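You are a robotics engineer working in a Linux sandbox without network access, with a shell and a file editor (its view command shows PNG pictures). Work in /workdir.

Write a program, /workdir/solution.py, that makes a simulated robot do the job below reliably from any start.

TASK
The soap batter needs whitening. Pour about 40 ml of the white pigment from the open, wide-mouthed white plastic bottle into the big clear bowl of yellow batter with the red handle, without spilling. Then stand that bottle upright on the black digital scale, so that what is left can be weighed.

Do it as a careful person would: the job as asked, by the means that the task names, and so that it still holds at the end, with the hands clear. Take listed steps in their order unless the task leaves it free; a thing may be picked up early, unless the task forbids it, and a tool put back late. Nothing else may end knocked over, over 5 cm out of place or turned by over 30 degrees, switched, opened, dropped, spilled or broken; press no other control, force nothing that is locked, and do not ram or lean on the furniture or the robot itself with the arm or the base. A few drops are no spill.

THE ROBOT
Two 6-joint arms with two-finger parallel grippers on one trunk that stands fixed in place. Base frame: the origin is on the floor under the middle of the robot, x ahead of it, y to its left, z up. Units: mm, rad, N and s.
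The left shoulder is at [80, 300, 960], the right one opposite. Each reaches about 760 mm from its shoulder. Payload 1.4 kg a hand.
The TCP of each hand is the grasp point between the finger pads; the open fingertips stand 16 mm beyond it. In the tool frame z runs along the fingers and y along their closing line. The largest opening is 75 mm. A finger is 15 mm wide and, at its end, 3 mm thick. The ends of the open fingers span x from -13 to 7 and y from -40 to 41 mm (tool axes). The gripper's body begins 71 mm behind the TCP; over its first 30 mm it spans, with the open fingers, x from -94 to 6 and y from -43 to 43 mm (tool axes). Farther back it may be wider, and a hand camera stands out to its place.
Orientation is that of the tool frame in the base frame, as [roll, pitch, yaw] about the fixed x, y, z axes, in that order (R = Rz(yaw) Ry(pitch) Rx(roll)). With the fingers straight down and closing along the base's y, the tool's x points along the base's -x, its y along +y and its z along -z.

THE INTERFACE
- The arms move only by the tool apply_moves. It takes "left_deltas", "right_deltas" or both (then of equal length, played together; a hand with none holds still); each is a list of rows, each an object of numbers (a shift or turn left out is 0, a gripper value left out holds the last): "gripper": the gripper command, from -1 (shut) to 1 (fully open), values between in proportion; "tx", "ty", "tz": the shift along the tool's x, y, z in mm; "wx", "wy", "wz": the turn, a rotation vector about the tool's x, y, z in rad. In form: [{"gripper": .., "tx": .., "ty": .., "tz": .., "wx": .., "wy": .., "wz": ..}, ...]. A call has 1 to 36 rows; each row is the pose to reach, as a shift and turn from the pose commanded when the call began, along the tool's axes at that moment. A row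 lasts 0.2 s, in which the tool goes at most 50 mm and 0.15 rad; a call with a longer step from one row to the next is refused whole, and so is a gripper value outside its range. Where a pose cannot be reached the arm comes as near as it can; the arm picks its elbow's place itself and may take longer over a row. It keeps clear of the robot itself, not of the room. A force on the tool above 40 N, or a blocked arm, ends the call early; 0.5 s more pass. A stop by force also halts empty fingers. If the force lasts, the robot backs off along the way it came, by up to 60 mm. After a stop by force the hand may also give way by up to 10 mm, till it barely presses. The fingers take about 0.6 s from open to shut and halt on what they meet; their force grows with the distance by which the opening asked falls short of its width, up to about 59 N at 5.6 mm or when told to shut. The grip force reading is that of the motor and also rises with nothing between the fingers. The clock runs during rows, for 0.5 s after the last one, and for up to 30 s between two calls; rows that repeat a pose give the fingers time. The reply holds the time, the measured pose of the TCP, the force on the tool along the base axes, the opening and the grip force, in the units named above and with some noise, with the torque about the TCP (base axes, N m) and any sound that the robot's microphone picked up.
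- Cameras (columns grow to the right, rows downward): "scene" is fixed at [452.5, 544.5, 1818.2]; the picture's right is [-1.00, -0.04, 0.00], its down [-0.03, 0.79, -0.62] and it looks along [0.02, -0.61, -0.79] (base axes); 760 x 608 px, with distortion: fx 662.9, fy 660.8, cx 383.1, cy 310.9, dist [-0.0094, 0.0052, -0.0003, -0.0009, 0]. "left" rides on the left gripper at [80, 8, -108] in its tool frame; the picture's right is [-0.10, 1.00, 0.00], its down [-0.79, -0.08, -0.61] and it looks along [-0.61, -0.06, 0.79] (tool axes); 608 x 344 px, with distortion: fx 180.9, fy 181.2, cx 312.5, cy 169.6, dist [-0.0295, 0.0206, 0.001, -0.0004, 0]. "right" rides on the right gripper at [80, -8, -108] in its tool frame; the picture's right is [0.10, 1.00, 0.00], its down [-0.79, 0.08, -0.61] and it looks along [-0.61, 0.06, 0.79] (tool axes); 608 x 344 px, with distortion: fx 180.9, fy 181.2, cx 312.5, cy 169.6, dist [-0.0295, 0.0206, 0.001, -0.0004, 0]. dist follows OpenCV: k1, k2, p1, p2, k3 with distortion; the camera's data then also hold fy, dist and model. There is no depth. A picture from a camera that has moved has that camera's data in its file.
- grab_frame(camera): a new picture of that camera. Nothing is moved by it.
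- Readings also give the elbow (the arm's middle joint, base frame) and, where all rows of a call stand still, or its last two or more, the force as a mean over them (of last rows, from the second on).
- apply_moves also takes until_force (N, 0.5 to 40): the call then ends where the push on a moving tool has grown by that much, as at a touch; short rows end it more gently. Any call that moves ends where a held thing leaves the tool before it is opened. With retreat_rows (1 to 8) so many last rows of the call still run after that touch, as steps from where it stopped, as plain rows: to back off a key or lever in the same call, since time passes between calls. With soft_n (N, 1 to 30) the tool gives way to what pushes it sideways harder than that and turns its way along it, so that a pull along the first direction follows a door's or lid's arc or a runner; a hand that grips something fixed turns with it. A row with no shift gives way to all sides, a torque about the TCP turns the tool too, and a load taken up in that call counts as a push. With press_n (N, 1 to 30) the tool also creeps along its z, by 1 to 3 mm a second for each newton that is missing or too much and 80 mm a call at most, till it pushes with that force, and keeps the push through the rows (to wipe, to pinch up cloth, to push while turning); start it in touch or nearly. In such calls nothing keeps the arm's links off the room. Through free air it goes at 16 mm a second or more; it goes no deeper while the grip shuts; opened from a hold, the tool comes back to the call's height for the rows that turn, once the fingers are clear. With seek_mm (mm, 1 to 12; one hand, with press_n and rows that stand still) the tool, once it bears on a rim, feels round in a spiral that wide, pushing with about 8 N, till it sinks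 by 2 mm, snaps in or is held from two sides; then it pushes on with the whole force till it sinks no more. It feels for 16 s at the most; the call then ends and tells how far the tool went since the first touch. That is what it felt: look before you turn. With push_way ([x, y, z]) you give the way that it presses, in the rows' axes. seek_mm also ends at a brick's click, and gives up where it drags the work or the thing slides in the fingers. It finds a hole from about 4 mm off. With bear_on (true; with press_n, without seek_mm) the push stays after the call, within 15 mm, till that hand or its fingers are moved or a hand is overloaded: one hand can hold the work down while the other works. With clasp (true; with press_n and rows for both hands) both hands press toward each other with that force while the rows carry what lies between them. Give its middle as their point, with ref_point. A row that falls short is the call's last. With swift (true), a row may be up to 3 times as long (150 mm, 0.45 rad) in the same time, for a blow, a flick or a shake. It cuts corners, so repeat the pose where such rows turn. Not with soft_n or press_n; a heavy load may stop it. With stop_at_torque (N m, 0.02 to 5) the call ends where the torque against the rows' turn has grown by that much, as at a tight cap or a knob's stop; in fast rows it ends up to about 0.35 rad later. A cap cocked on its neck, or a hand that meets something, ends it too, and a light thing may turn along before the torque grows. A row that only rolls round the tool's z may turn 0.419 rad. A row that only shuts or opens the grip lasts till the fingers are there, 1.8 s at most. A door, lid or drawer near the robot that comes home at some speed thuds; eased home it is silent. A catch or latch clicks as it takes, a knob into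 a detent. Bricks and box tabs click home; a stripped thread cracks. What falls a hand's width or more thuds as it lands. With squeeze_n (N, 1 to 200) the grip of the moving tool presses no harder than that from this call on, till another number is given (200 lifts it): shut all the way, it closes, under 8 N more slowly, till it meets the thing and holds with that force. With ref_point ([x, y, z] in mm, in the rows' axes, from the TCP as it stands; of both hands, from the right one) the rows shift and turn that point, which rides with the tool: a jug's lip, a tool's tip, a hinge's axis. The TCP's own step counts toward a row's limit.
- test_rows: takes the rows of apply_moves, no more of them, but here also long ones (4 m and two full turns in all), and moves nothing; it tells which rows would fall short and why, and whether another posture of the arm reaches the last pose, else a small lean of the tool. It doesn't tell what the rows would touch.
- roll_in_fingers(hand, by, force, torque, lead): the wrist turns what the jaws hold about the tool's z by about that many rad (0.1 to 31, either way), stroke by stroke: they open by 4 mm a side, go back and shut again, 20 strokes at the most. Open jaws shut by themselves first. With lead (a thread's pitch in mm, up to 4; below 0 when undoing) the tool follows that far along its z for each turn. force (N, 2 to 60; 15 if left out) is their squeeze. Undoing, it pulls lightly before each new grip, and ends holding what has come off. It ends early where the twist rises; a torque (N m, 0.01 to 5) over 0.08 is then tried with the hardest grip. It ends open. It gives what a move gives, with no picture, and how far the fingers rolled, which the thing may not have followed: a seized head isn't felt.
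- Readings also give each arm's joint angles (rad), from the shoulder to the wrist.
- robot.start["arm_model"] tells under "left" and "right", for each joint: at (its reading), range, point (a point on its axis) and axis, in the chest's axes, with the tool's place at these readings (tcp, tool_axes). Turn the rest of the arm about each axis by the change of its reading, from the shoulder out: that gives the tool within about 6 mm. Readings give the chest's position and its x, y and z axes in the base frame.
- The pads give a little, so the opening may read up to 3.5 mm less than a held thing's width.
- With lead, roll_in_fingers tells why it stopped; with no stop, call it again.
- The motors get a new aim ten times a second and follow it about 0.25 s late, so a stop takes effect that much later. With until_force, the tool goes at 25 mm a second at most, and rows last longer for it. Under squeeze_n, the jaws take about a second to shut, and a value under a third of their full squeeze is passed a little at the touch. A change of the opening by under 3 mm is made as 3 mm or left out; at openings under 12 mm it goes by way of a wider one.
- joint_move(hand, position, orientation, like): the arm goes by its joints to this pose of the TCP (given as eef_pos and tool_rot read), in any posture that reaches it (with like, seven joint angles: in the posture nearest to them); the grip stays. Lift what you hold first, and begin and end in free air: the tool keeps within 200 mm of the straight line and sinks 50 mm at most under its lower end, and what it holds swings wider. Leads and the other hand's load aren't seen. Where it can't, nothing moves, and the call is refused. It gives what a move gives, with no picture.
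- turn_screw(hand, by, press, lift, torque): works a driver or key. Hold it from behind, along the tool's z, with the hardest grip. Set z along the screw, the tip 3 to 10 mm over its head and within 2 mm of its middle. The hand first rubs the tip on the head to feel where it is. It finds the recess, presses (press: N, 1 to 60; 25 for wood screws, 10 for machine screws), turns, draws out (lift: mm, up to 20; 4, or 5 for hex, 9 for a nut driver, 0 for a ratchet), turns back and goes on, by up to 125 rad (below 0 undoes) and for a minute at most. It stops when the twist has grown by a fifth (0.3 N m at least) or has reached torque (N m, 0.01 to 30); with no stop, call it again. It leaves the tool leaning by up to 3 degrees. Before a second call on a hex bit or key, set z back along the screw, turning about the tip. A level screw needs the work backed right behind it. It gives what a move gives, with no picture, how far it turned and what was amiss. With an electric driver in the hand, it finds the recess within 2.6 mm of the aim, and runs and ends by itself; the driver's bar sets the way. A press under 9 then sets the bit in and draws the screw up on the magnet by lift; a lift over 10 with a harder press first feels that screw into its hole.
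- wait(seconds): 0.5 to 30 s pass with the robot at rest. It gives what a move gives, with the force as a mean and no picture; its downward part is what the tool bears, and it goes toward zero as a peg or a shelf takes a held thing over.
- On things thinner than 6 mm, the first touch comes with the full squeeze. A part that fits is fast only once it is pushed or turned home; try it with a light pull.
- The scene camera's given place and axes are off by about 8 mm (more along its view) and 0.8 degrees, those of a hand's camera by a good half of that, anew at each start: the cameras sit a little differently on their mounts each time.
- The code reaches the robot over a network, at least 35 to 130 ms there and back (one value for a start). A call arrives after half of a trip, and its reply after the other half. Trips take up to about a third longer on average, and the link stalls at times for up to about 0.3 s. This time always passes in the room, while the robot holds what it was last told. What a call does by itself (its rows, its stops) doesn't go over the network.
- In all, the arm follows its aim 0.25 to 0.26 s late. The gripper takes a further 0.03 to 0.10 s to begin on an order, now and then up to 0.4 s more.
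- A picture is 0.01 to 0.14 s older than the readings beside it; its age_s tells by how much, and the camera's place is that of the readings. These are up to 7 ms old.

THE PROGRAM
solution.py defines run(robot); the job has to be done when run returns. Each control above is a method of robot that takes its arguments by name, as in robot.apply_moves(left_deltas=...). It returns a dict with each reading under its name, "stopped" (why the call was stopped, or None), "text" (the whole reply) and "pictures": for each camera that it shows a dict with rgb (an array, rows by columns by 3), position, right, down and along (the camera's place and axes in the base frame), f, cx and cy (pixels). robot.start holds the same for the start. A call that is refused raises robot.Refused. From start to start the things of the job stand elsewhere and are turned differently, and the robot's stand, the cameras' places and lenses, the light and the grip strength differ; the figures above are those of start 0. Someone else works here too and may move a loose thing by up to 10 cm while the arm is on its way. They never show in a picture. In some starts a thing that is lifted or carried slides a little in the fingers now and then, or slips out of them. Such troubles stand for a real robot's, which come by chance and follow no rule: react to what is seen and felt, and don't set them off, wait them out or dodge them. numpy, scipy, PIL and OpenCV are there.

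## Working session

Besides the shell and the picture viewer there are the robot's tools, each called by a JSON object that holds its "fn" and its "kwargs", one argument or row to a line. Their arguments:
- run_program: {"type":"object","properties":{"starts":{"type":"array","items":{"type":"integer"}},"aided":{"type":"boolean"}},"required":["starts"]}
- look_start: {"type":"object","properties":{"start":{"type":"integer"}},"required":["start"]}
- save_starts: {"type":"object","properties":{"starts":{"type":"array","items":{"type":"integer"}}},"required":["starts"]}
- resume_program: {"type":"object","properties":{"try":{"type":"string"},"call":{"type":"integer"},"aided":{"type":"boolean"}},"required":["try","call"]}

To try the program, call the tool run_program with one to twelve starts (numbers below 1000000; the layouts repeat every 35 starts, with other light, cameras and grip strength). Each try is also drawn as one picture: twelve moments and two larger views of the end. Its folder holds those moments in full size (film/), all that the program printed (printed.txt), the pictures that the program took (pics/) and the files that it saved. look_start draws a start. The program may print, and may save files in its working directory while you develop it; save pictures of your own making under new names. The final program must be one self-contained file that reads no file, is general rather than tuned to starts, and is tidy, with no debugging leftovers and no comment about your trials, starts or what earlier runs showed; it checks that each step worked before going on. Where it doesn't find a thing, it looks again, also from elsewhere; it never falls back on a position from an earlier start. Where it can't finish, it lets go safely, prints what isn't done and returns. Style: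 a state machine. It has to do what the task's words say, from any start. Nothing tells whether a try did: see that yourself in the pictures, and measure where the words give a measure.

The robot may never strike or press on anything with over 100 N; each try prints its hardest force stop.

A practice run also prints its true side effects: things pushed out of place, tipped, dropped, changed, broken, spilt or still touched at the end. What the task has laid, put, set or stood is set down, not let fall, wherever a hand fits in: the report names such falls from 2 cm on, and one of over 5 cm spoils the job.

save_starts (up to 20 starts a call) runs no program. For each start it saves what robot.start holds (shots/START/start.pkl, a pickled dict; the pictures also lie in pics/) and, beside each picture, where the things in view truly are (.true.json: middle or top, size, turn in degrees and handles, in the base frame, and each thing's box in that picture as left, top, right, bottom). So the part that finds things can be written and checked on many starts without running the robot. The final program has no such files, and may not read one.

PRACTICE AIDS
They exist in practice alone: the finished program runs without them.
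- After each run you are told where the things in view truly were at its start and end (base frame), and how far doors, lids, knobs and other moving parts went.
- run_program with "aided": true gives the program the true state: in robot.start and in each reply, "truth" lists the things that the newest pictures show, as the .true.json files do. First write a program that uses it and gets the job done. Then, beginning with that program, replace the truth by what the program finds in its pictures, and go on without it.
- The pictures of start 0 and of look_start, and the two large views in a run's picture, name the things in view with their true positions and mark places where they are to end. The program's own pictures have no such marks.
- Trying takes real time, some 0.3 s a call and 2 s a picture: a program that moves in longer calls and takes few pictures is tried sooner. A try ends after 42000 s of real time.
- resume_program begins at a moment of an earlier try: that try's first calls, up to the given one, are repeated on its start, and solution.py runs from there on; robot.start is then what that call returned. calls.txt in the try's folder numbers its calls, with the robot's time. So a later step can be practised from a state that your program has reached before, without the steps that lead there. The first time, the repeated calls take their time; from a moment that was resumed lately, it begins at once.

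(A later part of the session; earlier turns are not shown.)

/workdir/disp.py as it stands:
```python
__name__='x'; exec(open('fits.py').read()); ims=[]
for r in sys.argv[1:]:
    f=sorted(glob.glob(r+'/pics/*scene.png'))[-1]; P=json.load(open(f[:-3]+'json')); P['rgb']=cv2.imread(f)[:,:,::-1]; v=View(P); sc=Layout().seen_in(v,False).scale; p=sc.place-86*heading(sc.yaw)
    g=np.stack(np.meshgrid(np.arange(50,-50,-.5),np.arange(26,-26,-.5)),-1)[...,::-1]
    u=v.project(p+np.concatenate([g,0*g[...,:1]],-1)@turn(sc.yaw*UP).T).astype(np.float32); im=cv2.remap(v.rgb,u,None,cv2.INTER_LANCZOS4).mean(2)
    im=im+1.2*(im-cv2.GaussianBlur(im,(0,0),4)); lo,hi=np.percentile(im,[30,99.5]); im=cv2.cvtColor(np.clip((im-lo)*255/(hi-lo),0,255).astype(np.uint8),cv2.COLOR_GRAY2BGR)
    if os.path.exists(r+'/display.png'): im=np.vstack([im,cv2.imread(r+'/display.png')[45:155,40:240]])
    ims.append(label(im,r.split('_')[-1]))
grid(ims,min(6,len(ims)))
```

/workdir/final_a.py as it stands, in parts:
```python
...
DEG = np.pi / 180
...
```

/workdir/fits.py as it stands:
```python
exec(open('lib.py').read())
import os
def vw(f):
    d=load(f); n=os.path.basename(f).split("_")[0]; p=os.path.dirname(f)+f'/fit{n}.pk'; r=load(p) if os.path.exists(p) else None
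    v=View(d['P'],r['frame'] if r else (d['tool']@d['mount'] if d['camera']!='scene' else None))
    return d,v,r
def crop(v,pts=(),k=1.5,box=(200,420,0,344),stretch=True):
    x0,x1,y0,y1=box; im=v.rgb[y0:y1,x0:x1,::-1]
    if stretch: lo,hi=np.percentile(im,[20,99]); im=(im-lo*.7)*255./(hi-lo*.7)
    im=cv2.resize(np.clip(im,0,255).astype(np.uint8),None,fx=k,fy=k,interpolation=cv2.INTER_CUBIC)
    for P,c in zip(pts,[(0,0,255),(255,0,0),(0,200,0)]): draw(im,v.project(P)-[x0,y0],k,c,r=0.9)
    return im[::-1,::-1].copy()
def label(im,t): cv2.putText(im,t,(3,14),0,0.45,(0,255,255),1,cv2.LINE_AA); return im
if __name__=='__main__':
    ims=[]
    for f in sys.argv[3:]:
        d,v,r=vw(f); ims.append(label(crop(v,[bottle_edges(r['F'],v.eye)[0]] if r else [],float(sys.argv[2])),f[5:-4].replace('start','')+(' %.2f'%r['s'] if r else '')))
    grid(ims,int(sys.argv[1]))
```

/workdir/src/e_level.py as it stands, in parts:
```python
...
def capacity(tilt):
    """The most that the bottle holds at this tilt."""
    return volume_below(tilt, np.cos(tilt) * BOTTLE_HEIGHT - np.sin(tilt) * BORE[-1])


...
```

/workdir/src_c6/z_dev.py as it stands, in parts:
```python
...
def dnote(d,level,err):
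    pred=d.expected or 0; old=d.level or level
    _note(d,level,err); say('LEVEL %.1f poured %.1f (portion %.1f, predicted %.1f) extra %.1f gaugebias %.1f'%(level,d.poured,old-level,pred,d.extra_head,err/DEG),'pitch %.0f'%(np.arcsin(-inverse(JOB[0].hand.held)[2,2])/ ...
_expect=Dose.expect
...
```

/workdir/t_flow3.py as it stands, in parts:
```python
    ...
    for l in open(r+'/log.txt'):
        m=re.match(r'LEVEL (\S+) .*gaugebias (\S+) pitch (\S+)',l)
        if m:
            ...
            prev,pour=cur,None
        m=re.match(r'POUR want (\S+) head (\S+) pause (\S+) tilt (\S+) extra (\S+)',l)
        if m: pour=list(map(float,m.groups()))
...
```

```bash
cd /workdir; for r in runs/032_*; do echo "== $r"; grep -E '^(LEVEL|POUR)' $r/log.txt | sed -E 's/POUR want /   w/; s/LEVEL //; s/gaugebias/b/; s/portion //; s/predicted/p/; s/ extra \S+//' | tr '\n' ' ' | sed 's/   w/\n   w/g'; echo; done; python3 disp.py runs/032_* && echo ok
```

```text
== runs/032_start28
260.5 poured 0.0 (0.0, p 0.0) b -1.6 pitch 18 
   w25.0 head 34.8 pause 3.60 tilt 74.3 251.9 poured 8.7 (8.7, p 24.8) b -2.2 pitch 18 
   w20.2 head 38.5 pause 1.70 tilt 76.4 228.4 poured 32.1 (23.4, p 19.8) b -1.7 pitch 23 229.7 poured 32.1 (-1.2, p 0.0) b 0.8 pitch 22 
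   w7.4 head 38.6 pause 0.00 tilt 75.1 211.9 poured 49.9 (17.8, p 8.5) b 1.4 pitch 22 
== runs/032_start55
253.0 poured 0.0 (0.0, p 0.0) b -0.8 pitch 25 
   w25.0 head 44.4 pause 2.10 tilt 74.7 211.6 poured 41.3 (41.3, p 25.1) b -2.2 pitch 25 
== runs/032_start56
256.4 poured 0.0 (0.0, p 0.0) b 0.8 pitch 22 
   w25.0 head 39.9 pause 2.50 tilt 72.5 224.7 poured 31.7 (31.7, p 24.4) b -0.9 pitch 22 
   w7.6 head 32.4 pause 0.00 tilt 76.0 210.5 poured 45.9 (14.2, p 7.2) b -1.4 pitch 22 
== runs/032_start57
258.1 poured 0.0 (0.0, p 0.0) b 1.5 pitch 24 
   w25.0 head 33.8 pause 3.90 tilt 71.1 234.4 poured 23.7 (23.7, p 24.9) b 1.6 pitch 24 
   w11.9 head 39.2 pause 0.00 tilt 73.3 220.1 poured 38.0 (14.3, p 8.7) b 2.0 pitch 24 
== runs/032_start59
255.9 poured 0.0 (0.0, p 0.0) b 1.0 pitch 22 
   w25.0 head 40.9 pause 2.60 tilt 72.4 224.3 poured 31.6 (31.6, p 25.4) b 1.5 pitch 22 
   w7.6 head 38.1 pause 0.00 tilt 73.8 213.4 poured 42.5 (10.9, p 8.4) b 1.1 pitch 22 
== runs/032_start61
255.0 poured 0.0 (0.0, p 0.0) b -1.4 pitch 25 
   w25.0 head 33.9 pause 3.90 tilt 74.3 223.5 poured 31.5 (31.5, p 24.9) b -1.2 pitch 25 
   w7.7 head 33.7 pause 0.00 tilt 76.2 213.8 poured 41.2 (9.7, p 7.5) b -1.3 pitch 25 
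== runs/032_start62
250.0 poured 0.0 (0.0, p 0.0) b 2.0 pitch 25 
   w25.0 head 40.0 pause 2.60 tilt 71.7 219.4 poured 30.6 (30.6, p 24.9) b 1.8 pitch 25 
   w8.2 head 40.6 pause 0.00 tilt 74.1 211.2 poured 38.8 (8.3, p 9.0) b 0.9 pitch 25 
== runs/032_start63
252.9 poured 0.0 (0.0, p 0.0) b -1.0 pitch 19 
   w25.0 head 40.9 pause 2.50 tilt 74.6 228.5 poured 24.5 (24.5, p 25.0) b -1.3 pitch 19 
   w11.5 head 31.6 pause 0.00 tilt 76.0 214.4 poured 38.6 (14.1, p 7.0) b -1.3 pitch 19 
ok
```

```bash
cd /workdir && cat > t_flow5.py <<'E'
__name__='x'; exec(open('lib.py').read()); import re
TT=np.arange(60,85,.25); CC=np.array([capacity(t*DEG) for t in TT]); cap=lambda t:np.interp(t,TT,CC)
seqs=[]
for r in sorted(glob.glob('runs/02[35678]_*')+glob.glob('runs/03[2-9]_*')):
    if not os.path.exists(r+'/log.txt') if (os:=__import__('os')) else 0: continue
    prev=pour=None; cur_seq=[]
    for l in open(r+'/log.txt'):
        m=re.match(r'LEVEL (\S+) .*gaugebias (\S+) pitch (\S+)',l)
        if m:
            cur=list(map(float,m.groups()))
            if pour and prev:
                cur_seq.append(dict(r=r[5:],V=prev[0],b=prev[1],b1=cur[1],slid=cur[2]!=prev[2],pause=pour[2],tilt=pour[3],got=prev[0]-cur[0]))
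                if cur[2]!=prev[2]: seqs.append(cur_seq); cur_seq=[]
            elif cur_seq: seqs.append(cur_seq); cur_seq=[]
            prev,pour=cur,None
        m=re.match(r'POUR want (\S+) head (\S+) pause (\S+) tilt (\S+) extra (\S+)',l)
        if m: pour=list(map(float,m.groups()))
    if cur_seq: seqs.append(cur_seq)
pickle.dump(seqs,open('seqs.pk','wb'))
def flow(h,t,p): h=max(h,0.5); return h*(1-np.exp(-(t+p[2]+p[3]*h)/p[1]))
def run_(p,w,gain,shrink=1):
    out=[]
    for s in seqs:
        extra,b=p[0],None
        for i,x in enumerate(s):
            b=x['b'] if b is None else b+w*(x['b']-b)
            h=x['V']-cap(x['tilt']+shrink*b)+extra; pr=flow(h,x['pause'],p); out.append((pr,x['got'],x['pause'],i,x['slid'],h)); extra+=gain*(x['got']-pr)
    return np.array(out)
def fit(w,gain,shrink=1):
    def res(p): o=run_(p,w,gain,shrink); return (o[:,1]-o[:,0])/np.where(o[:,2]>2,5,np.where(o[:,2]>0,3,2))
    f=least_squares(res,[4,4,.3,.03],loss='soft_l1'); return f,run_(f.x,w,gain,shrink)
if sys.argv[1:]==[]:
  for shrink in (1,.7):
    for w in (1,.5,.2):
      for gain in (0,.4,.8):
        f,o=fit(w,gain,shrink); e=o[:,1]-o[:,0]; L=o[:,3]>0; print(shrink,w,gain,f.x.round(3).tolist(),'cost %.1f first %.1f later %.2f max %.1f dips %.2f'%(f.cost,e[~L].std(),e[L].std(),e[L].max(),e[o[:,2]==0].std()))
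else:
    f,o=fit(*map(float,sys.argv[1:])); print(f.x.round(3).tolist()); m=o[:,2]==0; print(o[m][np.argsort(o[m,0])][:,[5,0,1]].T.round(0).astype(int))
    for lo,hi in ((0,4),(4,7),(7,11),(11,20),(20,50)):
        m=(o[:,0]>=lo)&(o[:,0]<hi); e=(o[:,1]-o[:,0])[m]; print(lo,hi,m.sum(),'%.1f +- %.1f'%(e.mean(),e.std()),np.sort(e)[-3:].round(1))
E
python3 t_flow5.py
```

```text
1 1 0 [6.043, 4.533, 0.315, 0.036] cost 67.6 first 7.2 later 3.01 max 7.5 dips 2.85
1 1 0.4 [5.174, 4.027, 0.447, 0.03] cost 65.7 first 7.1 later 2.82 max 7.1 dips 2.84
1 1 0.8 [5.51, 4.07, 0.536, 0.026] cost 71.4 first 7.2 later 3.31 max 12.2 dips 2.90
1 0.5 0 [6.198, 4.65, 0.388, 0.029] cost 72.3 first 7.2 later 3.43 max 5.3 dips 2.97
1 0.5 0.4 [3.951, 3.711, 0.453, 0.024] cost 62.2 first 7.2 later 2.58 max 5.2 dips 2.79
1 0.5 0.8 [3.196, 3.331, 0.555, 0.019] cost 60.9 first 7.1 later 2.27 max 5.7 dips 2.80
1 0.2 0 [7.324, 4.736, 0.635, 0.015] cost 83.0 first 7.3 later 4.11 max 5.8 dips 3.33
1 0.2 0.4 [4.165, 3.652, 0.58, 0.013] cost 70.7 first 7.2 later 3.24 max 5.9 dips 3.09
1 0.2 0.8 [2.493, 3.061, 0.695, 0.008] cost 64.0 first 7.2 later 2.50 max 6.0 dips 3.06
0.7 1 0 [11.513, 5.89, -0.084, 0.048] cost 68.3 first 7.2 later 3.04 max 5.8 dips 2.28
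0.7 1 0.4 [8.053, 4.548, 0.204, 0.038] cost 60.9 first 7.2 later 2.29 max 5.5 dips 2.28
0.7 1 0.8 [6.524, 3.936, 0.443, 0.028] cost 62.0 first 7.2 later 2.37 max 6.9 dips 2.47
0.7 0.5 0 [11.294, 5.647, 0.195, 0.034] cost 74.1 first 7.3 later 3.48 max 4.7 dips 2.55
0.7 0.5 0.4 [7.104, 4.161, 0.393, 0.025] cost 64.3 first 7.2 later 2.59 max 4.4 dips 2.50
0.7 0.5 0.8 [5.246, 3.454, 0.591, 0.016] cost 61.1 first 7.2 later 2.10 max 4.8 dips 2.67
0.7 0.2 0 [10.69, 5.334, 0.554, 0.02] cost 81.2 first 7.3 later 3.92 max 5.7 dips 2.94
0.7 0.2 0.4 [7.02, 4.053, 0.562, 0.015] cost 70.7 first 7.3 later 3.09 max 5.5 dips 2.84
0.7 0.2 0.8 [4.856, 3.292, 0.696, 0.008] cost 64.5 first 7.3 later 2.43 max 5.2 dips 2.93
```

View /workdir/pics/m.png

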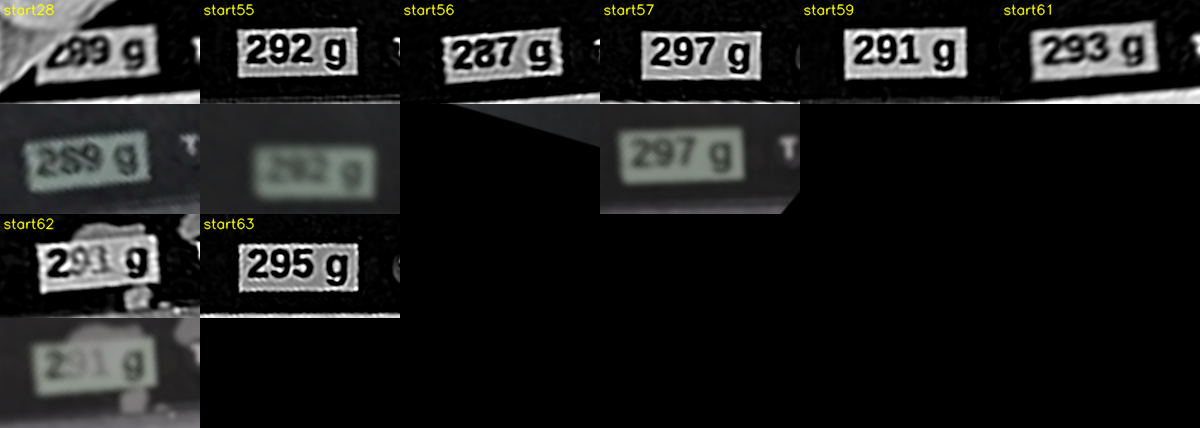

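```bash
cd /workdir && ls && ls src && cat mk.sh && cat t_flow5.py && grep -n "class Dose" -A 140 src/*.py | sed 's/^src\/[a-z_]*\.py[-:]//' 
```

```text
__pycache__
alias.pk
calfing.py
cam.py
crops.py
dev
disp.py
disp_known.py
dump.py
dump2.py
ed.py
final_a.py
fits.py
flow.pk
foot.pk
kin.py
lg.sh
lib.py
mk.sh
mont.py
o1
o2
pics
ref.pk
runs
scn.py
seqs.pk
shots
solution.py
src
src_c3
src_c4
src_c5
src_c6
start0
t1.py
t2.py
t7.py
t_28.py
t_alias.py
t_alias2.py
t_bot.py
t_bundle.py
t_close.py
t_cmp.py
t_conf.py
t_creep.py
t_d.py
t_dev.py
t_f28.py
t_findb.py
t_fing.py
t_flow.py
t_flow2.py
t_flow3.py
t_flow4.py
t_flow5.py
t_foot.py
t_foot2.py
t_foot3.py
t_foot4.py
t_foot5.py
t_g2.py
t_gauge.py
t_held.py
t_held2.py
t_hull.py
t_kin.py
t_lag.py
t_lay.py
t_plan.py
t_plan2.py
t_plan3.py
t_prof.py
t_r2.py
t_reach.py
t_rect.py
t_ref.py
t_ref2.py
t_round.py
t_scene.py
t_scene2.py
t_seq.py
t_sil.py
t_slide.py
z1.py
z2.py
z3.py
z4.py
zoom.py
a_head.py
b_arm.py
c_view.py
d_find.py
e_bottle.py
e_level.py
f_plan.py
g_hand.py
h_job.py
z_dev.py
#!/bin/bash
# mk.sh            -> final program;  mk.sh dev/x.py -> with dev hooks
cd /workdir; if [ -z "$1" ]; then cat src/[a-y]*.py > solution.py; else cat src/[a-y]*.py src/z_dev.py "$@" > solution.py; fi; python3 -m py_compile solution.py
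__name__='x'; exec(open('lib.py').read()); import re
TT=np.arange(60,85,.25); CC=np.array([capacity(t*DEG) for t in TT]); cap=lambda t:np.interp(t,TT,CC)
seqs=[]
for r in sorted(glob.glob('runs/02[35678]_*')+glob.glob('runs/03[2-9]_*')):
    if not os.path.exists(r+'/log.txt') if (os:=__import__('os')) else 0: continue
    prev=pour=None; cur_seq=[]
    for l in open(r+'/log.txt'):
        m=re.match(r'LEVEL (\S+) .*gaugebias (\S+) pitch (\S+)',l)
        if m:
            cur=list(map(float,m.groups()))
            if pour and prev:
                cur_seq.append(dict(r=r[5:],V=prev[0],b=prev[1],b1=cur[1],slid=cur[2]!=prev[2],pause=pour[2],tilt=pour[3],got=prev[0]-cur[0]))
                if cur[2]!=prev[2]: seqs.append(cur_seq); cur_seq=[]
            elif cur_seq: seqs.append(cur_seq); cur_seq=[]
            prev,pour=cur,None
        m=re.match(r'POUR want (\S+) head (\S+) pause (\S+) tilt (\S+) extra (\S+)',l)
        if m: pour=list(map(float,m.groups()))
    if cur_seq: seqs.append(cur_seq)
pickle.dump(seqs,open('seqs.pk','wb'))
def flow(h,t,p): h=max(h,0.5); return h*(1-np.exp(-(t+p[2]+p[3]*h)/p[1]))
def run_(p,w,gain,shrink=1):
    out=[]
    for s in seqs:
        extra,b=p[0],None
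        for i,x in enumerate(s):
            b=x['b'] if b is None else b+w*(x['b']-b)
            h=x['V']-cap(x['tilt']+shrink*b)+extra; pr=flow(h,x['pause'],p); out.append((pr,x['got'],x['pause'],i,x['slid'],h)); extra+=gain*(x['got']-pr)
    return np.array(out)
def fit(w,gain,shrink=1):
    def res(p): o=run_(p,w,gain,shrink); return (o[:,1]-o[:,0])/np.where(o[:,2]>2,5,np.where(o[:,2]>0,3,2))
    f=least_squares(res,[4,4,.3,.03],loss='soft_l1'); return f,run_(f.x,w,gain,shrink)
if sys.argv[1:]==[]:
  for shrink in (1,.7):
    for w in (1,.5,.2):
      for gain in (0,.4,.8):
        f,o=fit(w,gain,shrink); e=o[:,1]-o[:,0]; L=o[:,3]>0; print(shrink,w,gain,f.x.round(3).tolist(),'cost %.1f first %.1f later %.2f max %.1f dips %.2f'%(f.cost,e[~L].std(),e[L].std(),e[L].max(),e[o[:,2]==0].std()))
else:
    f,o=fit(*map(float,sys.argv[1:])); print(f.x.round(3).tolist()); m=o[:,2]==0; print(o[m][np.argsort(o[m,0])][:,[5,0,1]].T.round(0).astype(int))
    for lo,hi in ((0,4),(4,7),(7,11),(11,20),(20,50)):
        m=(o[:,0]>=lo)&(o[:,0]<hi); e=(o[:,1]-o[:,0])[m]; print(lo,hi,m.sum(),'%.1f +- %.1f'%(e.mean(),e.std()),np.sort(e)[-3:].round(1))
93:class Dose:
94-    """What has been poured, and a model of the flow that each gauging corrects.
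95-
96-    The head, which is what stands above the lip, drains at a rate in proportion to itself. So an error
97-    in the tilt counts the less the shorter the bottle stays tilted, and small portions are quick dips.
98-    """
99-
100-    def __init__(self):
101-        self.level = self.expected = None
102-        self.poured, self.tilt_error, self.extra_head = 0.0, 0.0, 4.0
103-        self.portions = 0
104-        self.grip_changed = False
105-
106-    @property
107-    def done(self):
108-        return self.poured > DOSE - 3 or self.portions >= MOST_PORTIONS
109-
110-    def begin_portion(self):
111-        """Well short of what is missing, till little is left to pour."""
112-        missing = DOSE - self.poured
113-        self.expected = min(missing, 3 + 0.55 * missing)
114-        self.portions += 1
115-        return self.expected
116-
117-    def tilt_for(self, head):
118-        return brim_tilt(self.level + self.extra_head - head) - self.tilt_error
119-
120-    def head_at(self, tilt):
121-        return max(self.level + self.extra_head - capacity(tilt + self.tilt_error), 1.0)
122-
123-    @staticmethod
124-    def head_for(portion):
125-        return np.clip(portion / (1 - np.exp(-RUN_ON / DRAIN_TIME)), *HEADS)
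126-
127-    @staticmethod
128-    def pause_for(portion, head):
129-        """How long to stay tilted, besides the time that tilting to and fro lets it run."""
130-        return -DRAIN_TIME * np.log(1 - min(portion / head, 0.75)) - RUN_ON
131-
132-    def expect(self, head, pause):
133-        self.expected = head * (1 - np.exp(-(pause + RUN_ON) / DRAIN_TIME))
134-
135-    def note(self, level, tilt_error):
136-        """Take in a gauging: what has gone since the last one, and how far the model was off.
137-
138-        A bottle that has slid in the fingers can mislead the gauge by a wide step; then the model counts.
139-        """
140-        if self.expected is not None:
141-            surprise = self.level - level - self.expected
142-            if (abs(surprise) if self.grip_changed else surprise) > 22:
143-                surprise = 0.0
144-            surprise = max(surprise, -self.expected)
145-            self.poured += self.expected + surprise
146-            if not self.grip_changed and abs(tilt_error - self.tilt_error) < 1.5 * DEG:
147-                self.extra_head += 0.6 * surprise
148-        self.level, self.tilt_error, self.expected, self.grip_changed = level, tilt_error, None, False
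149-
150-
```

```bash
cd /workdir && cat src/h_job.py
```

```text
# --------------------------------------------------------------------------- the job

GAUGE_TILTS = np.array([32, 39, 46, 52, 49, 43, 36, 29, 41, 51]) * DEG
MOST_TROUBLES = 12
MOST_ALARMS = 5
MOST_GRASPS = 8


class Job:
    """The state machine: each state does one step, checks it, and returns the next state.

    survey (> search) > decide > aim > approach > grasp > lift > carry > measure <> pour > straighten
    > carry > set_down > lower > release > survey > decide, which ends the job if all is as it should be.
    Any trouble leads through recover (> put_back) to a new survey.
    """

    def __init__(self, robot):
        self.rig = Rig(robot)
        self.hands = [Hand(self.rig, name) for name in HANDS]
        self.hand = self.hands[0]
        self.layout, self.found, self.blanks, self.dose = Layout(), None, [], Dose()
        self.grip = self.grasp_pose = self.way_out = self.stand = self.pouring = None
        self.yaw = self.tilt = 0.0
        self.troubles = self.alarms = self.grasps = self.placings = 0
        self.on_scale = self.giving_up = False

    @property
    def holding(self):
        return self.hand.held is not None

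    # ---- what the states share

    def scene(self):
        view = View(self.rig.picture("scene"))
        for hand in self.hands:
            hand.hide(view)
        return view

    def look(self, view):
        return self.layout.seen_in(view, self.holding, self.blanks)

    def confirm(self):
        """Check that no one has moved anything since the survey."""
        for name, sighting in vars(self.layout.seen_in(self.scene(), self.holding)).items():
            moved = sighting.score > 0.7 and sighting.distance(getattr(self.layout, name).place) > 16
            if moved and self.alarms < MOST_ALARMS:
                self.alarms += 1
                raise Trouble(f"the {name} seems to have been moved")

    def choose_grasp(self):
        """Settle the hand, the grip and the way in; tells whether any will do."""
        pick = plan_pick(self.hands, self.layout, self.dose.done)
        if pick:
            self.hand, self.grip, self.yaw = pick
            self.grasp_pose = pose(self.layout.bottle.place, turn(self.yaw * UP)) @ inverse(self.grip)
        return pick is not None and self.grasps < MOST_GRASPS

    def sight_bottle(self, shift, lean, fingers_free=False):
        """Check in the hand's picture that the bottle stands about where it should, and steer by it."""
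        place, middle = self.layout.bottle.place, BOTTLE_HEIGHT / 2 * UP
        spread = [shift, shift, min(shift, 15), lean, lean]
        seen, score = fit_bottle(self.hand.view(fingers_free), pose(place), spread)
        if score < 0.3 or np.linalg.norm(carry(seen, middle[None])[0] - place - middle) > 10 + 2 * shift:
            raise Trouble("the bottle does not stand where it should")
        self.hand.calibrate(seen, place)

    def tilt_to(self, tilt, spin):
        hand = self.hand
        bottles = self.pouring.bottle(np.linspace(self.tilt, tilt, 8)[1:], hand.held)
        self.tilt = tilt
        hand.follow(hand.solve(bottles @ inverse(hand.held)), 100, spin)

    def give_up(self, reason):
        print(f"Giving up: {reason}.")
        self.giving_up = True
        return self.recover

    def after(self, trouble):
        """The state that follows a trouble."""
        print(f"Trouble: {trouble}.")
        self.troubles += 1
        self.hand.handicap += 0.3
        if self.troubles == MOST_TROUBLES:
            return self.give_up("too much has gone wrong")
        return self.recover if self.troubles < MOST_TROUBLES + 4 else None

    def report(self):
        print(f"About {self.dose.poured:.0f} ml of pigment have been poured.")
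        if abs(self.dose.poured - DOSE) > 0.2 * DOSE:
            print(f"Not done: pouring {DOSE:.0f} ml.")
        print("The bottle stands on the scale." if self.on_scale else "Not done: standing the bottle on the scale.")

    # ---- the states

    def survey(self):
        """Find the things in the scene camera's picture, if need be with the arms drawn back."""
        found = self.look(self.scene())
        if found.fainter_than(1.0):
            for hand in self.hands:
                hand.park()
            found = self.look(self.scene())
        self.found = found
        return self.search if found.fainter_than(PLAUSIBLE) else self.decide

    def search(self):
        """Look for what is missing through the cameras of the free hands."""
        for yaw, hand in itertools.product((-30 * DEG, 0.0), self.hands):
            if hand.held is None:
                hand.hover(yaw)
                self.found = self.found.completed_by(self.look(hand.view(fingers_free=True)))
                hand.park()
                if not self.found.fainter_than(PLAUSIBLE):
                    return self.decide
        return self.give_up(f"the {' and the '.join(self.found.fainter_than(PLAUSIBLE))} could not be found")

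    def decide(self):
        """Go on by what has been found; the job is done when the dosed bottle stands on the scale."""
        self.layout = self.found
        if self.holding:
            return self.carry
        off_middle = self.layout.bottle.distance(self.layout.pan())
        self.on_scale = self.dose.done and off_middle < (40 if self.placings < 2 else 55)
        return None if self.on_scale else self.aim

    def aim(self):
        """Choose a hand and let it see the bottle from above, which also shows how far it reaches."""
        if not self.choose_grasp():
            return self.give_up("no hand gets a hold of the bottle")
        hand, place = self.hand, self.layout.bottle.place
        for other in self.hands:
            if other is not hand:
                other.park()
        hand.travel(pose(place + 225 * UP - 130 * heading(self.yaw), level_hand(self.yaw, 52 * DEG)))
        self.confirm()
        try:
            self.sight_bottle(30, 0.05, fingers_free=True)
        except Trouble:
            self.blanks.append(place)
            self.layout.bottle = None
            raise
        self.blanks.clear()
        hand.handicap -= 1
        stays = self.choose_grasp() and self.hand is hand
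        hand.handicap += 1 if stays else 2
        return self.approach if stays else self.aim

    def approach(self):
        """Come down behind the bottle and close in, until the fingers line up with it."""
        hand, standoff = self.hand, backed_off(self.grasp_pose, STANDOFF)
        hand.travel(standoff)
        self.confirm()
        self.sight_bottle(13, 0.05, fingers_free=True)
        self.way_out = standoff
        hand.slide(backed_off(self.grasp_pose, 65))
        self.sight_bottle(6, 0.03)
        for attempt in range(6):
            hand.slide(backed_off(self.grasp_pose, 34))
            hand.settle(2.0)
            self.sight_bottle(5, 0.03)
            low, aside, _ = np.abs((inverse(self.grasp_pose) @ hand.tool())[:3, 3])
            if aside < 1.5 + 0.25 * attempt and low < 4 + attempt:
                return self.grasp
        raise Trouble("the fingers do not line up with the bottle")

    def grasp(self):
        hand = self.hand
        self.grasps += 1
        hand.slide(self.grasp_pose, 40)
        hand.settle(3.0)
        if (inverse(self.grasp_pose) @ hand.tool())[2, 3] < -8:
            raise Trouble("the fingers do not reach round the bottle")
        hand.shut()
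        if not BODY_GRIP < hand.opening < 2 * BODY_RADIUS:
            raise Trouble("the fingers have not shut on the bottle's body")
        hand.held, self.way_out = self.grip, None
        return self.lift

    def lift(self):
        hand = self.hand
        hand.bear(BOTTLE_WEIGHT, hand.goal)
        hand.slide(hand.raised(hand.goal), 70)
        return self.carry

    def carry(self):
        """With the bottle aloft: on to the bowl or the scale, or aside for a new grip or the other hand."""
        hand, dosed = self.hand, self.dose.done
        hand.feel()
        self.confirm()
        plan = plan_next(hand.arm, self.layout, hand.held, dosed)
        if plan.cost > REGRASP_COST:
            hand.handicap += 1
            self.stand = plan_aside(hand, self.hands, self.layout, hand.held, dosed)
            if self.stand.cost < plan.cost and (self.grasps < MOST_GRASPS - 2 or np.isinf(plan.cost)):
                return self.set_down
        if np.isinf(plan.cost):
            return self.give_up(f"no hand can take the bottle to the {'scale' if dosed else 'bowl'}")
        if dosed:
            self.stand = plan
            return self.set_down
        self.hand.travel(plan.bottle(GAUGE_TILTS.min() / 2, hand.held) @ inverse(hand.held))
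        self.pouring, self.tilt, self.dose.grip_changed = plan, GAUGE_TILTS.min() / 2, True
        return self.measure

    def measure(self):
        """Gauge the pigment at several tilts over the bowl, all well short of the brim."""
        hand, readings = self.hand, []
        for tilt in GAUGE_TILTS:
            level = self.dose.level or np.median([volume for volume, _ in readings] or [350])
            self.tilt_to(min(tilt, brim_tilt(level) - 10 * DEG), 0.35)
            view, seen = hand.close_up([4, 1, 12, 0.01, 0.04])
            if seen is None:
                continue
            if hand.follow_slide(seen, least_shift=4, least_turn=5 * DEG):
                readings, self.dose.grip_changed = [], True
            volume, true_tilt, clarity = gauge(view, refit_foot(view, seen))
            if clarity > 0.35:
                readings.append((volume, true_tilt - hand.tilt()))
            if len(agreeing(readings)) == 4:
                break
        if len(agreeing(readings)) < 3:
            raise Trouble("the pigment's level cannot be read")
        self.dose.note(*np.mean(agreeing(readings), 0))
        return self.straighten if self.dose.done else self.pour

    def pour(self):
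        """Let one portion run in a thin, steady stream."""
        hand, dose = self.hand, self.dose
        if not self.pouring.still_suits(hand.arm, hand.held):
            return self.straighten
        self.confirm()
        portion = dose.begin_portion()
        self.tilt_to(dose.tilt_for(0) - 3 * DEG, 0.3)
        self.tilt_to(dose.tilt_for(dose.head_for(portion)) + self.tilt - hand.tilt(), 0.15)
        head, began = dose.head_at(hand.tilt()), self.rig.readings["time_s"]
        pause = dose.pause_for(portion, head) - CALL_TIME
        if pause >= 0.5:
            self.rig.call("wait", seconds=float(pause))
        dose.expect(head, self.rig.readings["time_s"] - began)
        return self.measure

    def straighten(self):
        """Bring the bottle upright with its lip still over the bowl."""
        self.tilt_to(0.0, 0.35)
        self.pouring = None
        return self.carry

    def set_down(self):
        """Bring the bottle over the place where it is to stand."""
        hand = self.hand
        hand.travel(hand.raised(hand.solve(self.stand.foot() @ inverse(hand.held))))
        if not self.giving_up:
            self.confirm()
        return self.lower

    def lower(self):
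        """Go down step by step, until the hand sinks no farther."""
        hand, stalls = self.hand, 0
        hand.feel()
        down = self.stand.foot() @ inverse(hand.held)
        start = np.clip((hand.wanted() - down)[2, 3], 0, 54)
        hand.slide(lifted(down, start), 80)
        for height in np.arange(start - 6, -45, -6):
            before = hand.tool()[2, 3]
            hand.slide(lifted(down, height), 25)
            stalls = stalls + 1 if before - hand.tool()[2, 3] < 2.5 else 0
            if stalls >= (2 if hand.bottle()[2, 3] - self.stand.place[2] < 20 else 4):
                return self.release
        raise Trouble("nothing has taken the bottle's weight")

    def release(self):
        """Open, draw back, and see that the bottle stays upright."""
        hand = self.hand
        self.layout.bottle = Sighting(self.stand.place, 0.0, 1.0)
        self.placings += self.stand.place[2] > TABLE
        hand.bear(0.0, hand.joints())
        self.way_out = backed_off(hand.wanted(), STANDOFF)
        hand.let_go()
        hand.slide(self.way_out, 60)
        self.way_out = None
        if fit_bottle(hand.view(), pose(self.stand.place), [15, 15, 12, 0.05, 0.05])[1] < 0.3:
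            raise Trouble("the bottle is not seen standing where it was set down")
        hand.park()
        return None if self.giving_up else self.survey

    def recover(self):
        """Bring a held bottle upright, or draw the open hand clear; then stand back to look again."""
        hand, way_out, self.way_out = self.hand, self.way_out, None
        if not self.holding or hand.opening < NECK_GRIP:
            hand.let_go()
            if way_out is not None:
                hand.slide(way_out, 60)
        elif self.pouring:
            self.tilt_to(0.0, 0.35)
        self.pouring = None
        if self.holding and (self.giving_up or hand.opening < BODY_GRIP):
            return self.put_back
        hand.park()
        return None if self.giving_up else self.survey

    def put_back(self):
        """Stand the bottle down on the table. If it hangs by no more than its neck, go the shortest way."""
        hand = self.hand
        if hand.opening < BODY_GRIP:
            hand.held = hand.held @ pose((inverse(hand.held)[2, 3] - NECK_HEIGHT) * UP)
            spots = np.vstack([self.layout.spare_spots(), self.layout.pan()])
            distances = np.linalg.norm((spots - hand.bottle()[:3, 3])[:, :2], axis=1)
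            if distances.min() < 45:
                self.stand = Stand(spots[distances.argmin()], bearing(hand.bottle()[:3, 0]), 0.0)
                return self.lower
        self.stand = plan_aside(hand, [], self.layout, hand.held, self.dose.done)
        return self.set_down


def run(robot):
    job = Job(robot)
    state = job.survey
    while state:
        try:
            state = state()
        except (Trouble, robot.Refused, ValueError) as trouble:
            state = job.after(trouble)
    job.report()
```

```bash
cd /workdir && cat src/a_head.py src/z_dev.py dev/none.py; cat src/e_level.py
```

```text
"""Pour about 40 ml of pigment into the batter bowl, then stand the bottle on the scale.

Lengths are in mm, angles in rad and volumes in ml. A pose is a 4 x 4 matrix.
"""
import itertools
from dataclasses import dataclass, replace

import cv2
import numpy as np
from scipy.ndimage import map_coordinates
from scipy.optimize import brentq, least_squares
from scipy.spatial.transform import Rotation

DOSE = 40.0
HANDS = ("right", "left")
UP = np.array([0.0, 0.0, 1.0])
DEG = np.pi / 180

TABLE = 900.0
SCALE_TOP = TABLE + 18
SCALE_HALF = np.array([110.0, 85.0])
PAN_AHEAD = 18.0
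BOWL_TOP = TABLE + 130
BOWL_RADIUS = 118.0
BATTER_TOP = TABLE + 78
BATTER_RADIUS = 106.0
BOTTLE_HEIGHT = 150.0
BODY_RADIUS = 34.4
NECK_RADIUS = 26.8
NECK_HEIGHT = 143.0


class Trouble(Exception):
    """A step did not work out; the text says why."""


# --------------------------------------------------------------------------- geometry

def unit(v):
    return v / np.maximum(np.linalg.norm(v, axis=-1, keepdims=True), 1e-9)


def wrap(angle):
    return (angle + np.pi) % (2 * np.pi) - np.pi


def ramp(values, low, high):
    return np.clip((values - low) / (high - low), 0, 1)


def heading(angle):
    return np.stack([np.cos(angle), np.sin(angle), np.zeros_like(angle)], -1)


def bearing(v):
    return np.arctan2(v[..., 1], v[..., 0])


def turn(vector):
    vector = np.asarray(vector, float)
    return Rotation.from_rotvec(vector.reshape(-1, 3)).as_matrix().reshape(vector.shape + (3,))


def turn_vector(matrix):
    return Rotation.from_matrix(matrix).as_rotvec()


def turn_onto(a, b):
    """The smallest turn that takes direction a to direction b."""
    axis = np.cross(a, b)
    return turn(unit(axis) * np.arctan2(np.linalg.norm(axis), a @ b))


def pose(place=(0, 0, 0), axes=np.eye(3)):
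    place, axes = np.asarray(place, float), np.asarray(axes, float)
    result = np.zeros(np.broadcast_shapes(place.shape[:-1], axes.shape[:-2]) + (4, 4))
    result[..., :3, :3], result[..., :3, 3], result[..., 3, 3] = axes, place, 1
    return result


def inverse(frame):
    return np.linalg.inv(frame)


def carry(frame, points):
    """Points given in a frame (or in each of a stack of frames), in the outer coordinates."""
    return points @ np.swapaxes(frame[..., :3, :3], -1, -2) + frame[..., None, :3, 3]


def ring(radius, height, count):
    return radius * heading(np.arange(count) * 2 * np.pi / count) + height * UP




# ---- dev hooks
import pickle,sys
np.set_printoptions(precision=1,suppress=True,linewidth=200)
TRUTH={}; COUNT=[0]; LOG=[]; JOB=[]; TXT=open('log.txt','w') if __name__!='x' else None
def say(*a): print(*a,file=TXT,flush=True)
def note(rig):
    for t in rig.readings.get('truth') or []: TRUTH[t['name']]=t
def caller():
    f=sys._getframe(); n=[]
    while f:
        if isinstance(f.f_locals.get('self'),Job) and f.f_code.co_name!='g' or f.f_code.co_name.startswith('x_'): n.append(f.f_code.co_name)
        f=f.f_back
    return '.'.join(n[::-1][-2:])
_init=Job.__init__
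def init(self,robot): _init(self,robot); JOB.append(self); note(self.rig)
Job.__init__=init
_pic=Rig.picture; TAG=['']
def pic(rig,camera):
    P=_pic(rig,camera); note(rig); COUNT[0]+=1; h=JOB[0].hand
    d=dict(P=P,last={k:v for k,v in rig.readings.items() if k!='pictures'},truth=dict(TRUTH),camera=camera,layout={k:vars(v) for k,v in vars(JOB[0].layout).items() if v is not None})
    if h: d.update(skew=h.skew,held=h.held,mount=h.mount,offset=h.offset,tool=h.tool(),hand=h.name)
    if h and 'titanium dioxide bottle' in TRUTH and h.held is not None: t=TRUTH['titanium dioxide bottle']; say('   true mid in tool',COUNT[0],carry(inverse(h.tool()),np.array([t['centre']])+0.)[0],'model',carry(h.held,75*UP[None])[0],'tilt',t['tilt'])
    pickle.dump(d,open(f'{COUNT[0]:03d}_{camera[0]}_{TAG[0] or caller()}.pkl','wb')); TAG[0]=''; return P
Rig.picture=pic
_play=Hand.play
def play(h,goals,**kw):
    a0=h.aim; q0=h.joints()
    try: _play(h,goals,**kw)
    finally:
        g=h.arm.forward(goals[-1]); r=h.reading(); R=h.rig.readings
        LOG.append(dict(name=h.name,a0=a0,q0=q0,goals=goals,aim=h.aim,q=h.joints(),load=h.load,sag=h.sag(goals[-1:]),trim=h.trim,who=caller(),force=R[h.name+'_wrist_force'],t=R['time_s']))
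        pickle.dump(LOG,open('moves.pk','wb'))
        say(caller(),len(goals),f"t={R['time_s']:.1f}",r[:3,3],'dp',r[:3,3]-g[:3,3],'dR',turn_vector(r[:3,:3]@g[:3,:3].T)/DEG,'dq',np.round(1000*(h.aim-h.joints())).astype(int),'F',np.array(R[h.name+'_wrist_force']),'op',h.opening,R['stopped'] or '','OUT_OF_REACH' if 'reach' in R['text'] else '')
Hand.play=play
_fit=fit_bottle
def fit_bottle(view,guess,spread,*a,**k):
    F,s=_fit(view,guess,spread,*a,**k); D=inverse(guess@pose(75*UP))@F@pose(75*UP); Y=turn(bearing(carry(inverse(guess),view.eye[None]))[0]*UP+np.pi*UP)
    say('   fit',COUNT[0],caller(),'%.2f'%s,D[:3,3]@Y,turn_vector(D[:3,:3])@Y/DEG); pickle.dump(dict(F=F,s=s,frame=view.frame,guess=guess),open(f'fit{COUNT[0]:03d}.pk','wb')); return F,s
fit_bottle.__wrapped__=_fit
def x_display(job):
    h=job.hand; sc=job.layout.scale; p=sc.place-86*heading(sc.yaw); yaw=bearing(p-h.arm.base)
    h.travel(pose(p+205*UP-10*heading(yaw),level_hand(yaw,75*DEG))); TAG[0]='display'; v=h.view()
    g=np.stack(np.meshgrid(np.arange(70,-70,-.5),np.arange(50,-50,-.5)),-1)[...,::-1]
    pts=p+np.concatenate([g,0*g[...,:1]],-1)@turn(sc.yaw*UP).T
    cv2.imwrite('display.png',np.clip(sample(v.rgb,v.project(pts)),0,255).astype(np.uint8)[:,:,::-1])
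_gauge=gauge
def gauge(view,bottle):
    r=_gauge(view,bottle); say('   gauge',COUNT[0],'V %.1f tilt %.1f read %.1f q %.2f'%(r[0],r[1]/DEG,JOB[0].hand.tilt()/DEG,r[2])); return r
_note=Dose.note
def dnote(d,level,err):
    pred=d.expected or 0; old=d.level or level
    _note(d,level,err); say('LEVEL %.1f poured %.1f (portion %.1f, predicted %.1f) extra %.1f gaugebias %.1f'%(level,d.poured,old-level,pred,d.extra_head,err/DEG),'pitch %.0f'%(np.arcsin(-inverse(JOB[0].hand.held)[2,2])/DEG))
_expect=Dose.expect
def dexp(d,head,pause): say('POUR want %.1f head %.1f pause %.2f tilt %.1f extra %.1f'%(d.expected,head,pause,JOB[0].hand.tilt()/DEG,d.extra_head)); _expect(d,head,pause)
Dose.expect=dexp
Dose.note=dnote
def _wrap(n):
    f=getattr(Job,n)
    def g(job,*a):
        say('STATE',n,'t=%.0f'%job.rig.readings['time_s'],*a); r=f(job,*a)
        if n=='decide': say('LAYOUT',*['%s %s %.0f s%.2f'%(k,v.place,v.yaw/DEG,v.score) for k,v in vars(job.layout).items() if v])
        if n=='aim' and job.grip is not None: say('PICK',job.hand.name,'pitch %.0f h %.0f'%(np.arcsin(-inverse(job.grip)[2,2])/DEG,inverse(job.grip)[2,3]),'offset',job.hand.offset,'skew',turn_vector(job.hand.skew)/DEG)
        if n=='carry': g_=inverse(job.hand.held); say('PLAN pitch %.0f'%(np.arcsin(-g_[2,2])/DEG),'tcp',g_[:3,3],('side %.0f cost %.1f'%(job.pouring.side/DEG,job.pouring.cost)) if job.pouring else job.stand)
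        return r
    g.__name__=n; setattr(Job,n,g)
for _n in 'survey search decide aim approach grasp lift carry measure pour straighten set_down lower put_back release recover after give_up'.split(): _wrap(_n)
_run=run
def run(robot):
    _run(robot)
    if JOB[0].on_scale:
        try: x_display(JOB[0])
        except Trouble as t: print(t)

# --------------------------------------------------------------------------- pigment

DRAIN_TIME = 3.6
RUN_ON = 0.9
CALL_TIME = 0.6
HEADS = (20.0, 38.0)
MOST_PORTIONS = 14
WALL = 1.0
PIGMENT_EDGE = 4.4
SLICES = np.arange(2.25, BOTTLE_HEIGHT, 0.5)
BORE = np.interp(SLICES, [0, 5, 115, 119, 124, 128, 131.5, 135],
                 [31, BODY_RADIUS, BODY_RADIUS, 32.5, 34.2, 33.3, 30.8, NECK_RADIUS]) - WALL
SHORE = np.r_[np.linspace(-58, 58, 28), np.linspace(108, 252, 28)] * DEG


def volume_below(tilt, level):
    """What the bottle holds at this tilt, filled up to level above the middle of its foot."""
    chord = np.clip((level - np.cos(tilt) * SLICES) / (np.sin(tilt) * BORE + 1e-6), -1, 1)
    return (BORE ** 2 * (np.arccos(-chord) + chord * np.sqrt(1 - chord ** 2))).sum() * 0.5 / 1000


def capacity(tilt):
    """The most that the bottle holds at this tilt."""
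    return volume_below(tilt, np.cos(tilt) * BOTTLE_HEIGHT - np.sin(tilt) * BORE[-1])


def brim_tilt(volume):
    """The tilt at which this much reaches the lip."""
    return brentq(lambda tilt: capacity(tilt) - np.clip(volume, 20, 450), 0.05, np.pi / 2 + 0.3)


def refit_foot(view, bottle):
    """The bottle's pose, shifted along its axis by where the pigment's even white ends at the foot.

    Below that edge lie several rings, which the fit of the outline can take for one another.
    """
    heights = np.arange(0, 8.1, 0.2)
    around = bearing(carry(inverse(bottle), view.eye[None])) + np.linspace(-45, 45, 46) * DEG
    pixels = view.project(carry(bottle, BOTTLE_HOOPS[0, 0] * heading(around) + heights[:, None, None] * UP))
    visible = sample(view.clear, pixels)[:-1] > 0.99
    slopes = (np.diff(sample(view.grey, pixels), axis=0) * visible).sum(1) / np.maximum(visible.sum(1), 10) / 0.2
    edges = heights[1:][slopes > 0.015]
    return bottle @ pose((edges[-1] - PIGMENT_EDGE) * UP) if len(edges) else bottle


def gauge(view, bottle):
    """The volume in the bottle, from where the pigment's level surface meets the wall.

    Also gives the bottle's true tilt and how well the picture bears the surface out (0 to 1).
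    """
    eye = carry(inverse(bottle), view.eye[None])[0]
    out, around = heading(bearing(eye) + SHORE), heading(bearing(eye) + SHORE + np.pi / 2)
    near, bore = np.abs(SHORE) < np.pi / 2, BODY_RADIUS - WALL

    def normal(p):
        return unit(np.concatenate([p[..., 1:], np.ones_like(p[..., :1])], -1)) @ bottle[:3, :3]

    def shore(p):
        up = normal(p)
        heights = p[..., :1] - bore * (up @ out.T) / up[..., 2:]
        tangents = around - ((up @ around.T) / up[..., 2:])[..., None] * UP
        return carry(bottle, bore * out + heights[..., None] * UP), unit(tangents) @ bottle[:3, :3].T, heights

    def seen(p):
        heights = shore(p)[2]
        from_above = ((eye - p[..., :1] * UP) * normal(p)).sum(-1, keepdims=True) > 0
        return (heights > 6) & (heights < 114) & (near | from_above)

    def agreement(p, blur):
        visible = seen(p)
        edges = edge_agreement(view, view.orientation(blur), *shore(p)[:2]) * visible
        return edges.sum(-1) / np.sqrt(np.maximum(visible.sum(-1), near.sum()) * near.sum())

    leans = np.arange(-0.1, 0.101, 0.02)
    cloud = np.array(list(itertools.product(np.arange(25, 115, 1.0), leans, leans)))
    steps = np.array(list(itertools.product((-1, 0, 1), repeat=3))) * [0.5, 0.008, 0.008]
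    for blur in (1.5, 1.0, 0.6):
        best = cloud[np.argsort(6 * (cloud[:, 1:] ** 2).sum(1) - agreement(cloud, blur))[:20]]
        cloud = (best[:, None] + blur * steps).reshape(-1, 3)
    visible = seen(best[0])
    found = snap_to_edges(view, lambda p: [part[visible] for part in shore(p)[:2]], best[0],
                          np.array([20, 0.04, 0.04]), 2.5, prior=best[0] * [1, 0, 0])
    tilt = np.arccos(normal(found)[2])
    return volume_below(tilt, found[0] * np.cos(tilt)), tilt, float(agreement(found, 0.5))


def agreeing(readings):
    """Those readings (volume, tilt error) whose volumes lie together."""
    groups = [[other for other in readings if abs(other[0] - volume) < 5] for volume, _ in readings]
    return max(groups, key=len, default=[])


class Dose:
    """What has been poured, and a model of the flow that each gauging corrects.

    The head, which is what stands above the lip, drains at a rate in proportion to itself. So an error
    in the tilt counts the less the shorter the bottle stays tilted, and small portions are quick dips.
    """

    def __init__(self):
        self.level = self.expected = None
        self.poured, self.tilt_error, self.extra_head = 0.0, 0.0, 4.0
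        self.portions = 0
        self.grip_changed = False

    @property
    def done(self):
        return self.poured > DOSE - 3 or self.portions >= MOST_PORTIONS

    def begin_portion(self):
        """Well short of what is missing, till little is left to pour."""
        missing = DOSE - self.poured
        self.expected = min(missing, 3 + 0.55 * missing)
        self.portions += 1
        return self.expected

    def tilt_for(self, head):
        return brim_tilt(self.level + self.extra_head - head) - self.tilt_error

    def head_at(self, tilt):
        return max(self.level + self.extra_head - capacity(tilt + self.tilt_error), 1.0)

    @staticmethod
    def head_for(portion):
        return np.clip(portion / (1 - np.exp(-RUN_ON / DRAIN_TIME)), *HEADS)

    @staticmethod
    def pause_for(portion, head):
        """How long to stay tilted, besides the time that tilting to and fro lets it run."""
        return -DRAIN_TIME * np.log(1 - min(portion / head, 0.75)) - RUN_ON

    def expect(self, head, pause):
        self.expected = head * (1 - np.exp(-(pause + RUN_ON) / DRAIN_TIME))

    def note(self, level, tilt_error):
        """Take in a gauging: what has gone since the last one, and how far the model was off.

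        A bottle that has slid in the fingers can mislead the gauge by a wide step; then the model counts.
        """
        if self.expected is not None:
            surprise = self.level - level - self.expected
            if (abs(surprise) if self.grip_changed else surprise) > 22:
                surprise = 0.0
            surprise = max(surprise, -self.expected)
            self.poured += self.expected + surprise
            if not self.grip_changed and abs(tilt_error - self.tilt_error) < 1.5 * DEG:
                self.extra_head += 0.6 * surprise
        self.level, self.tilt_error, self.expected, self.grip_changed = level, tilt_error, None, False
```

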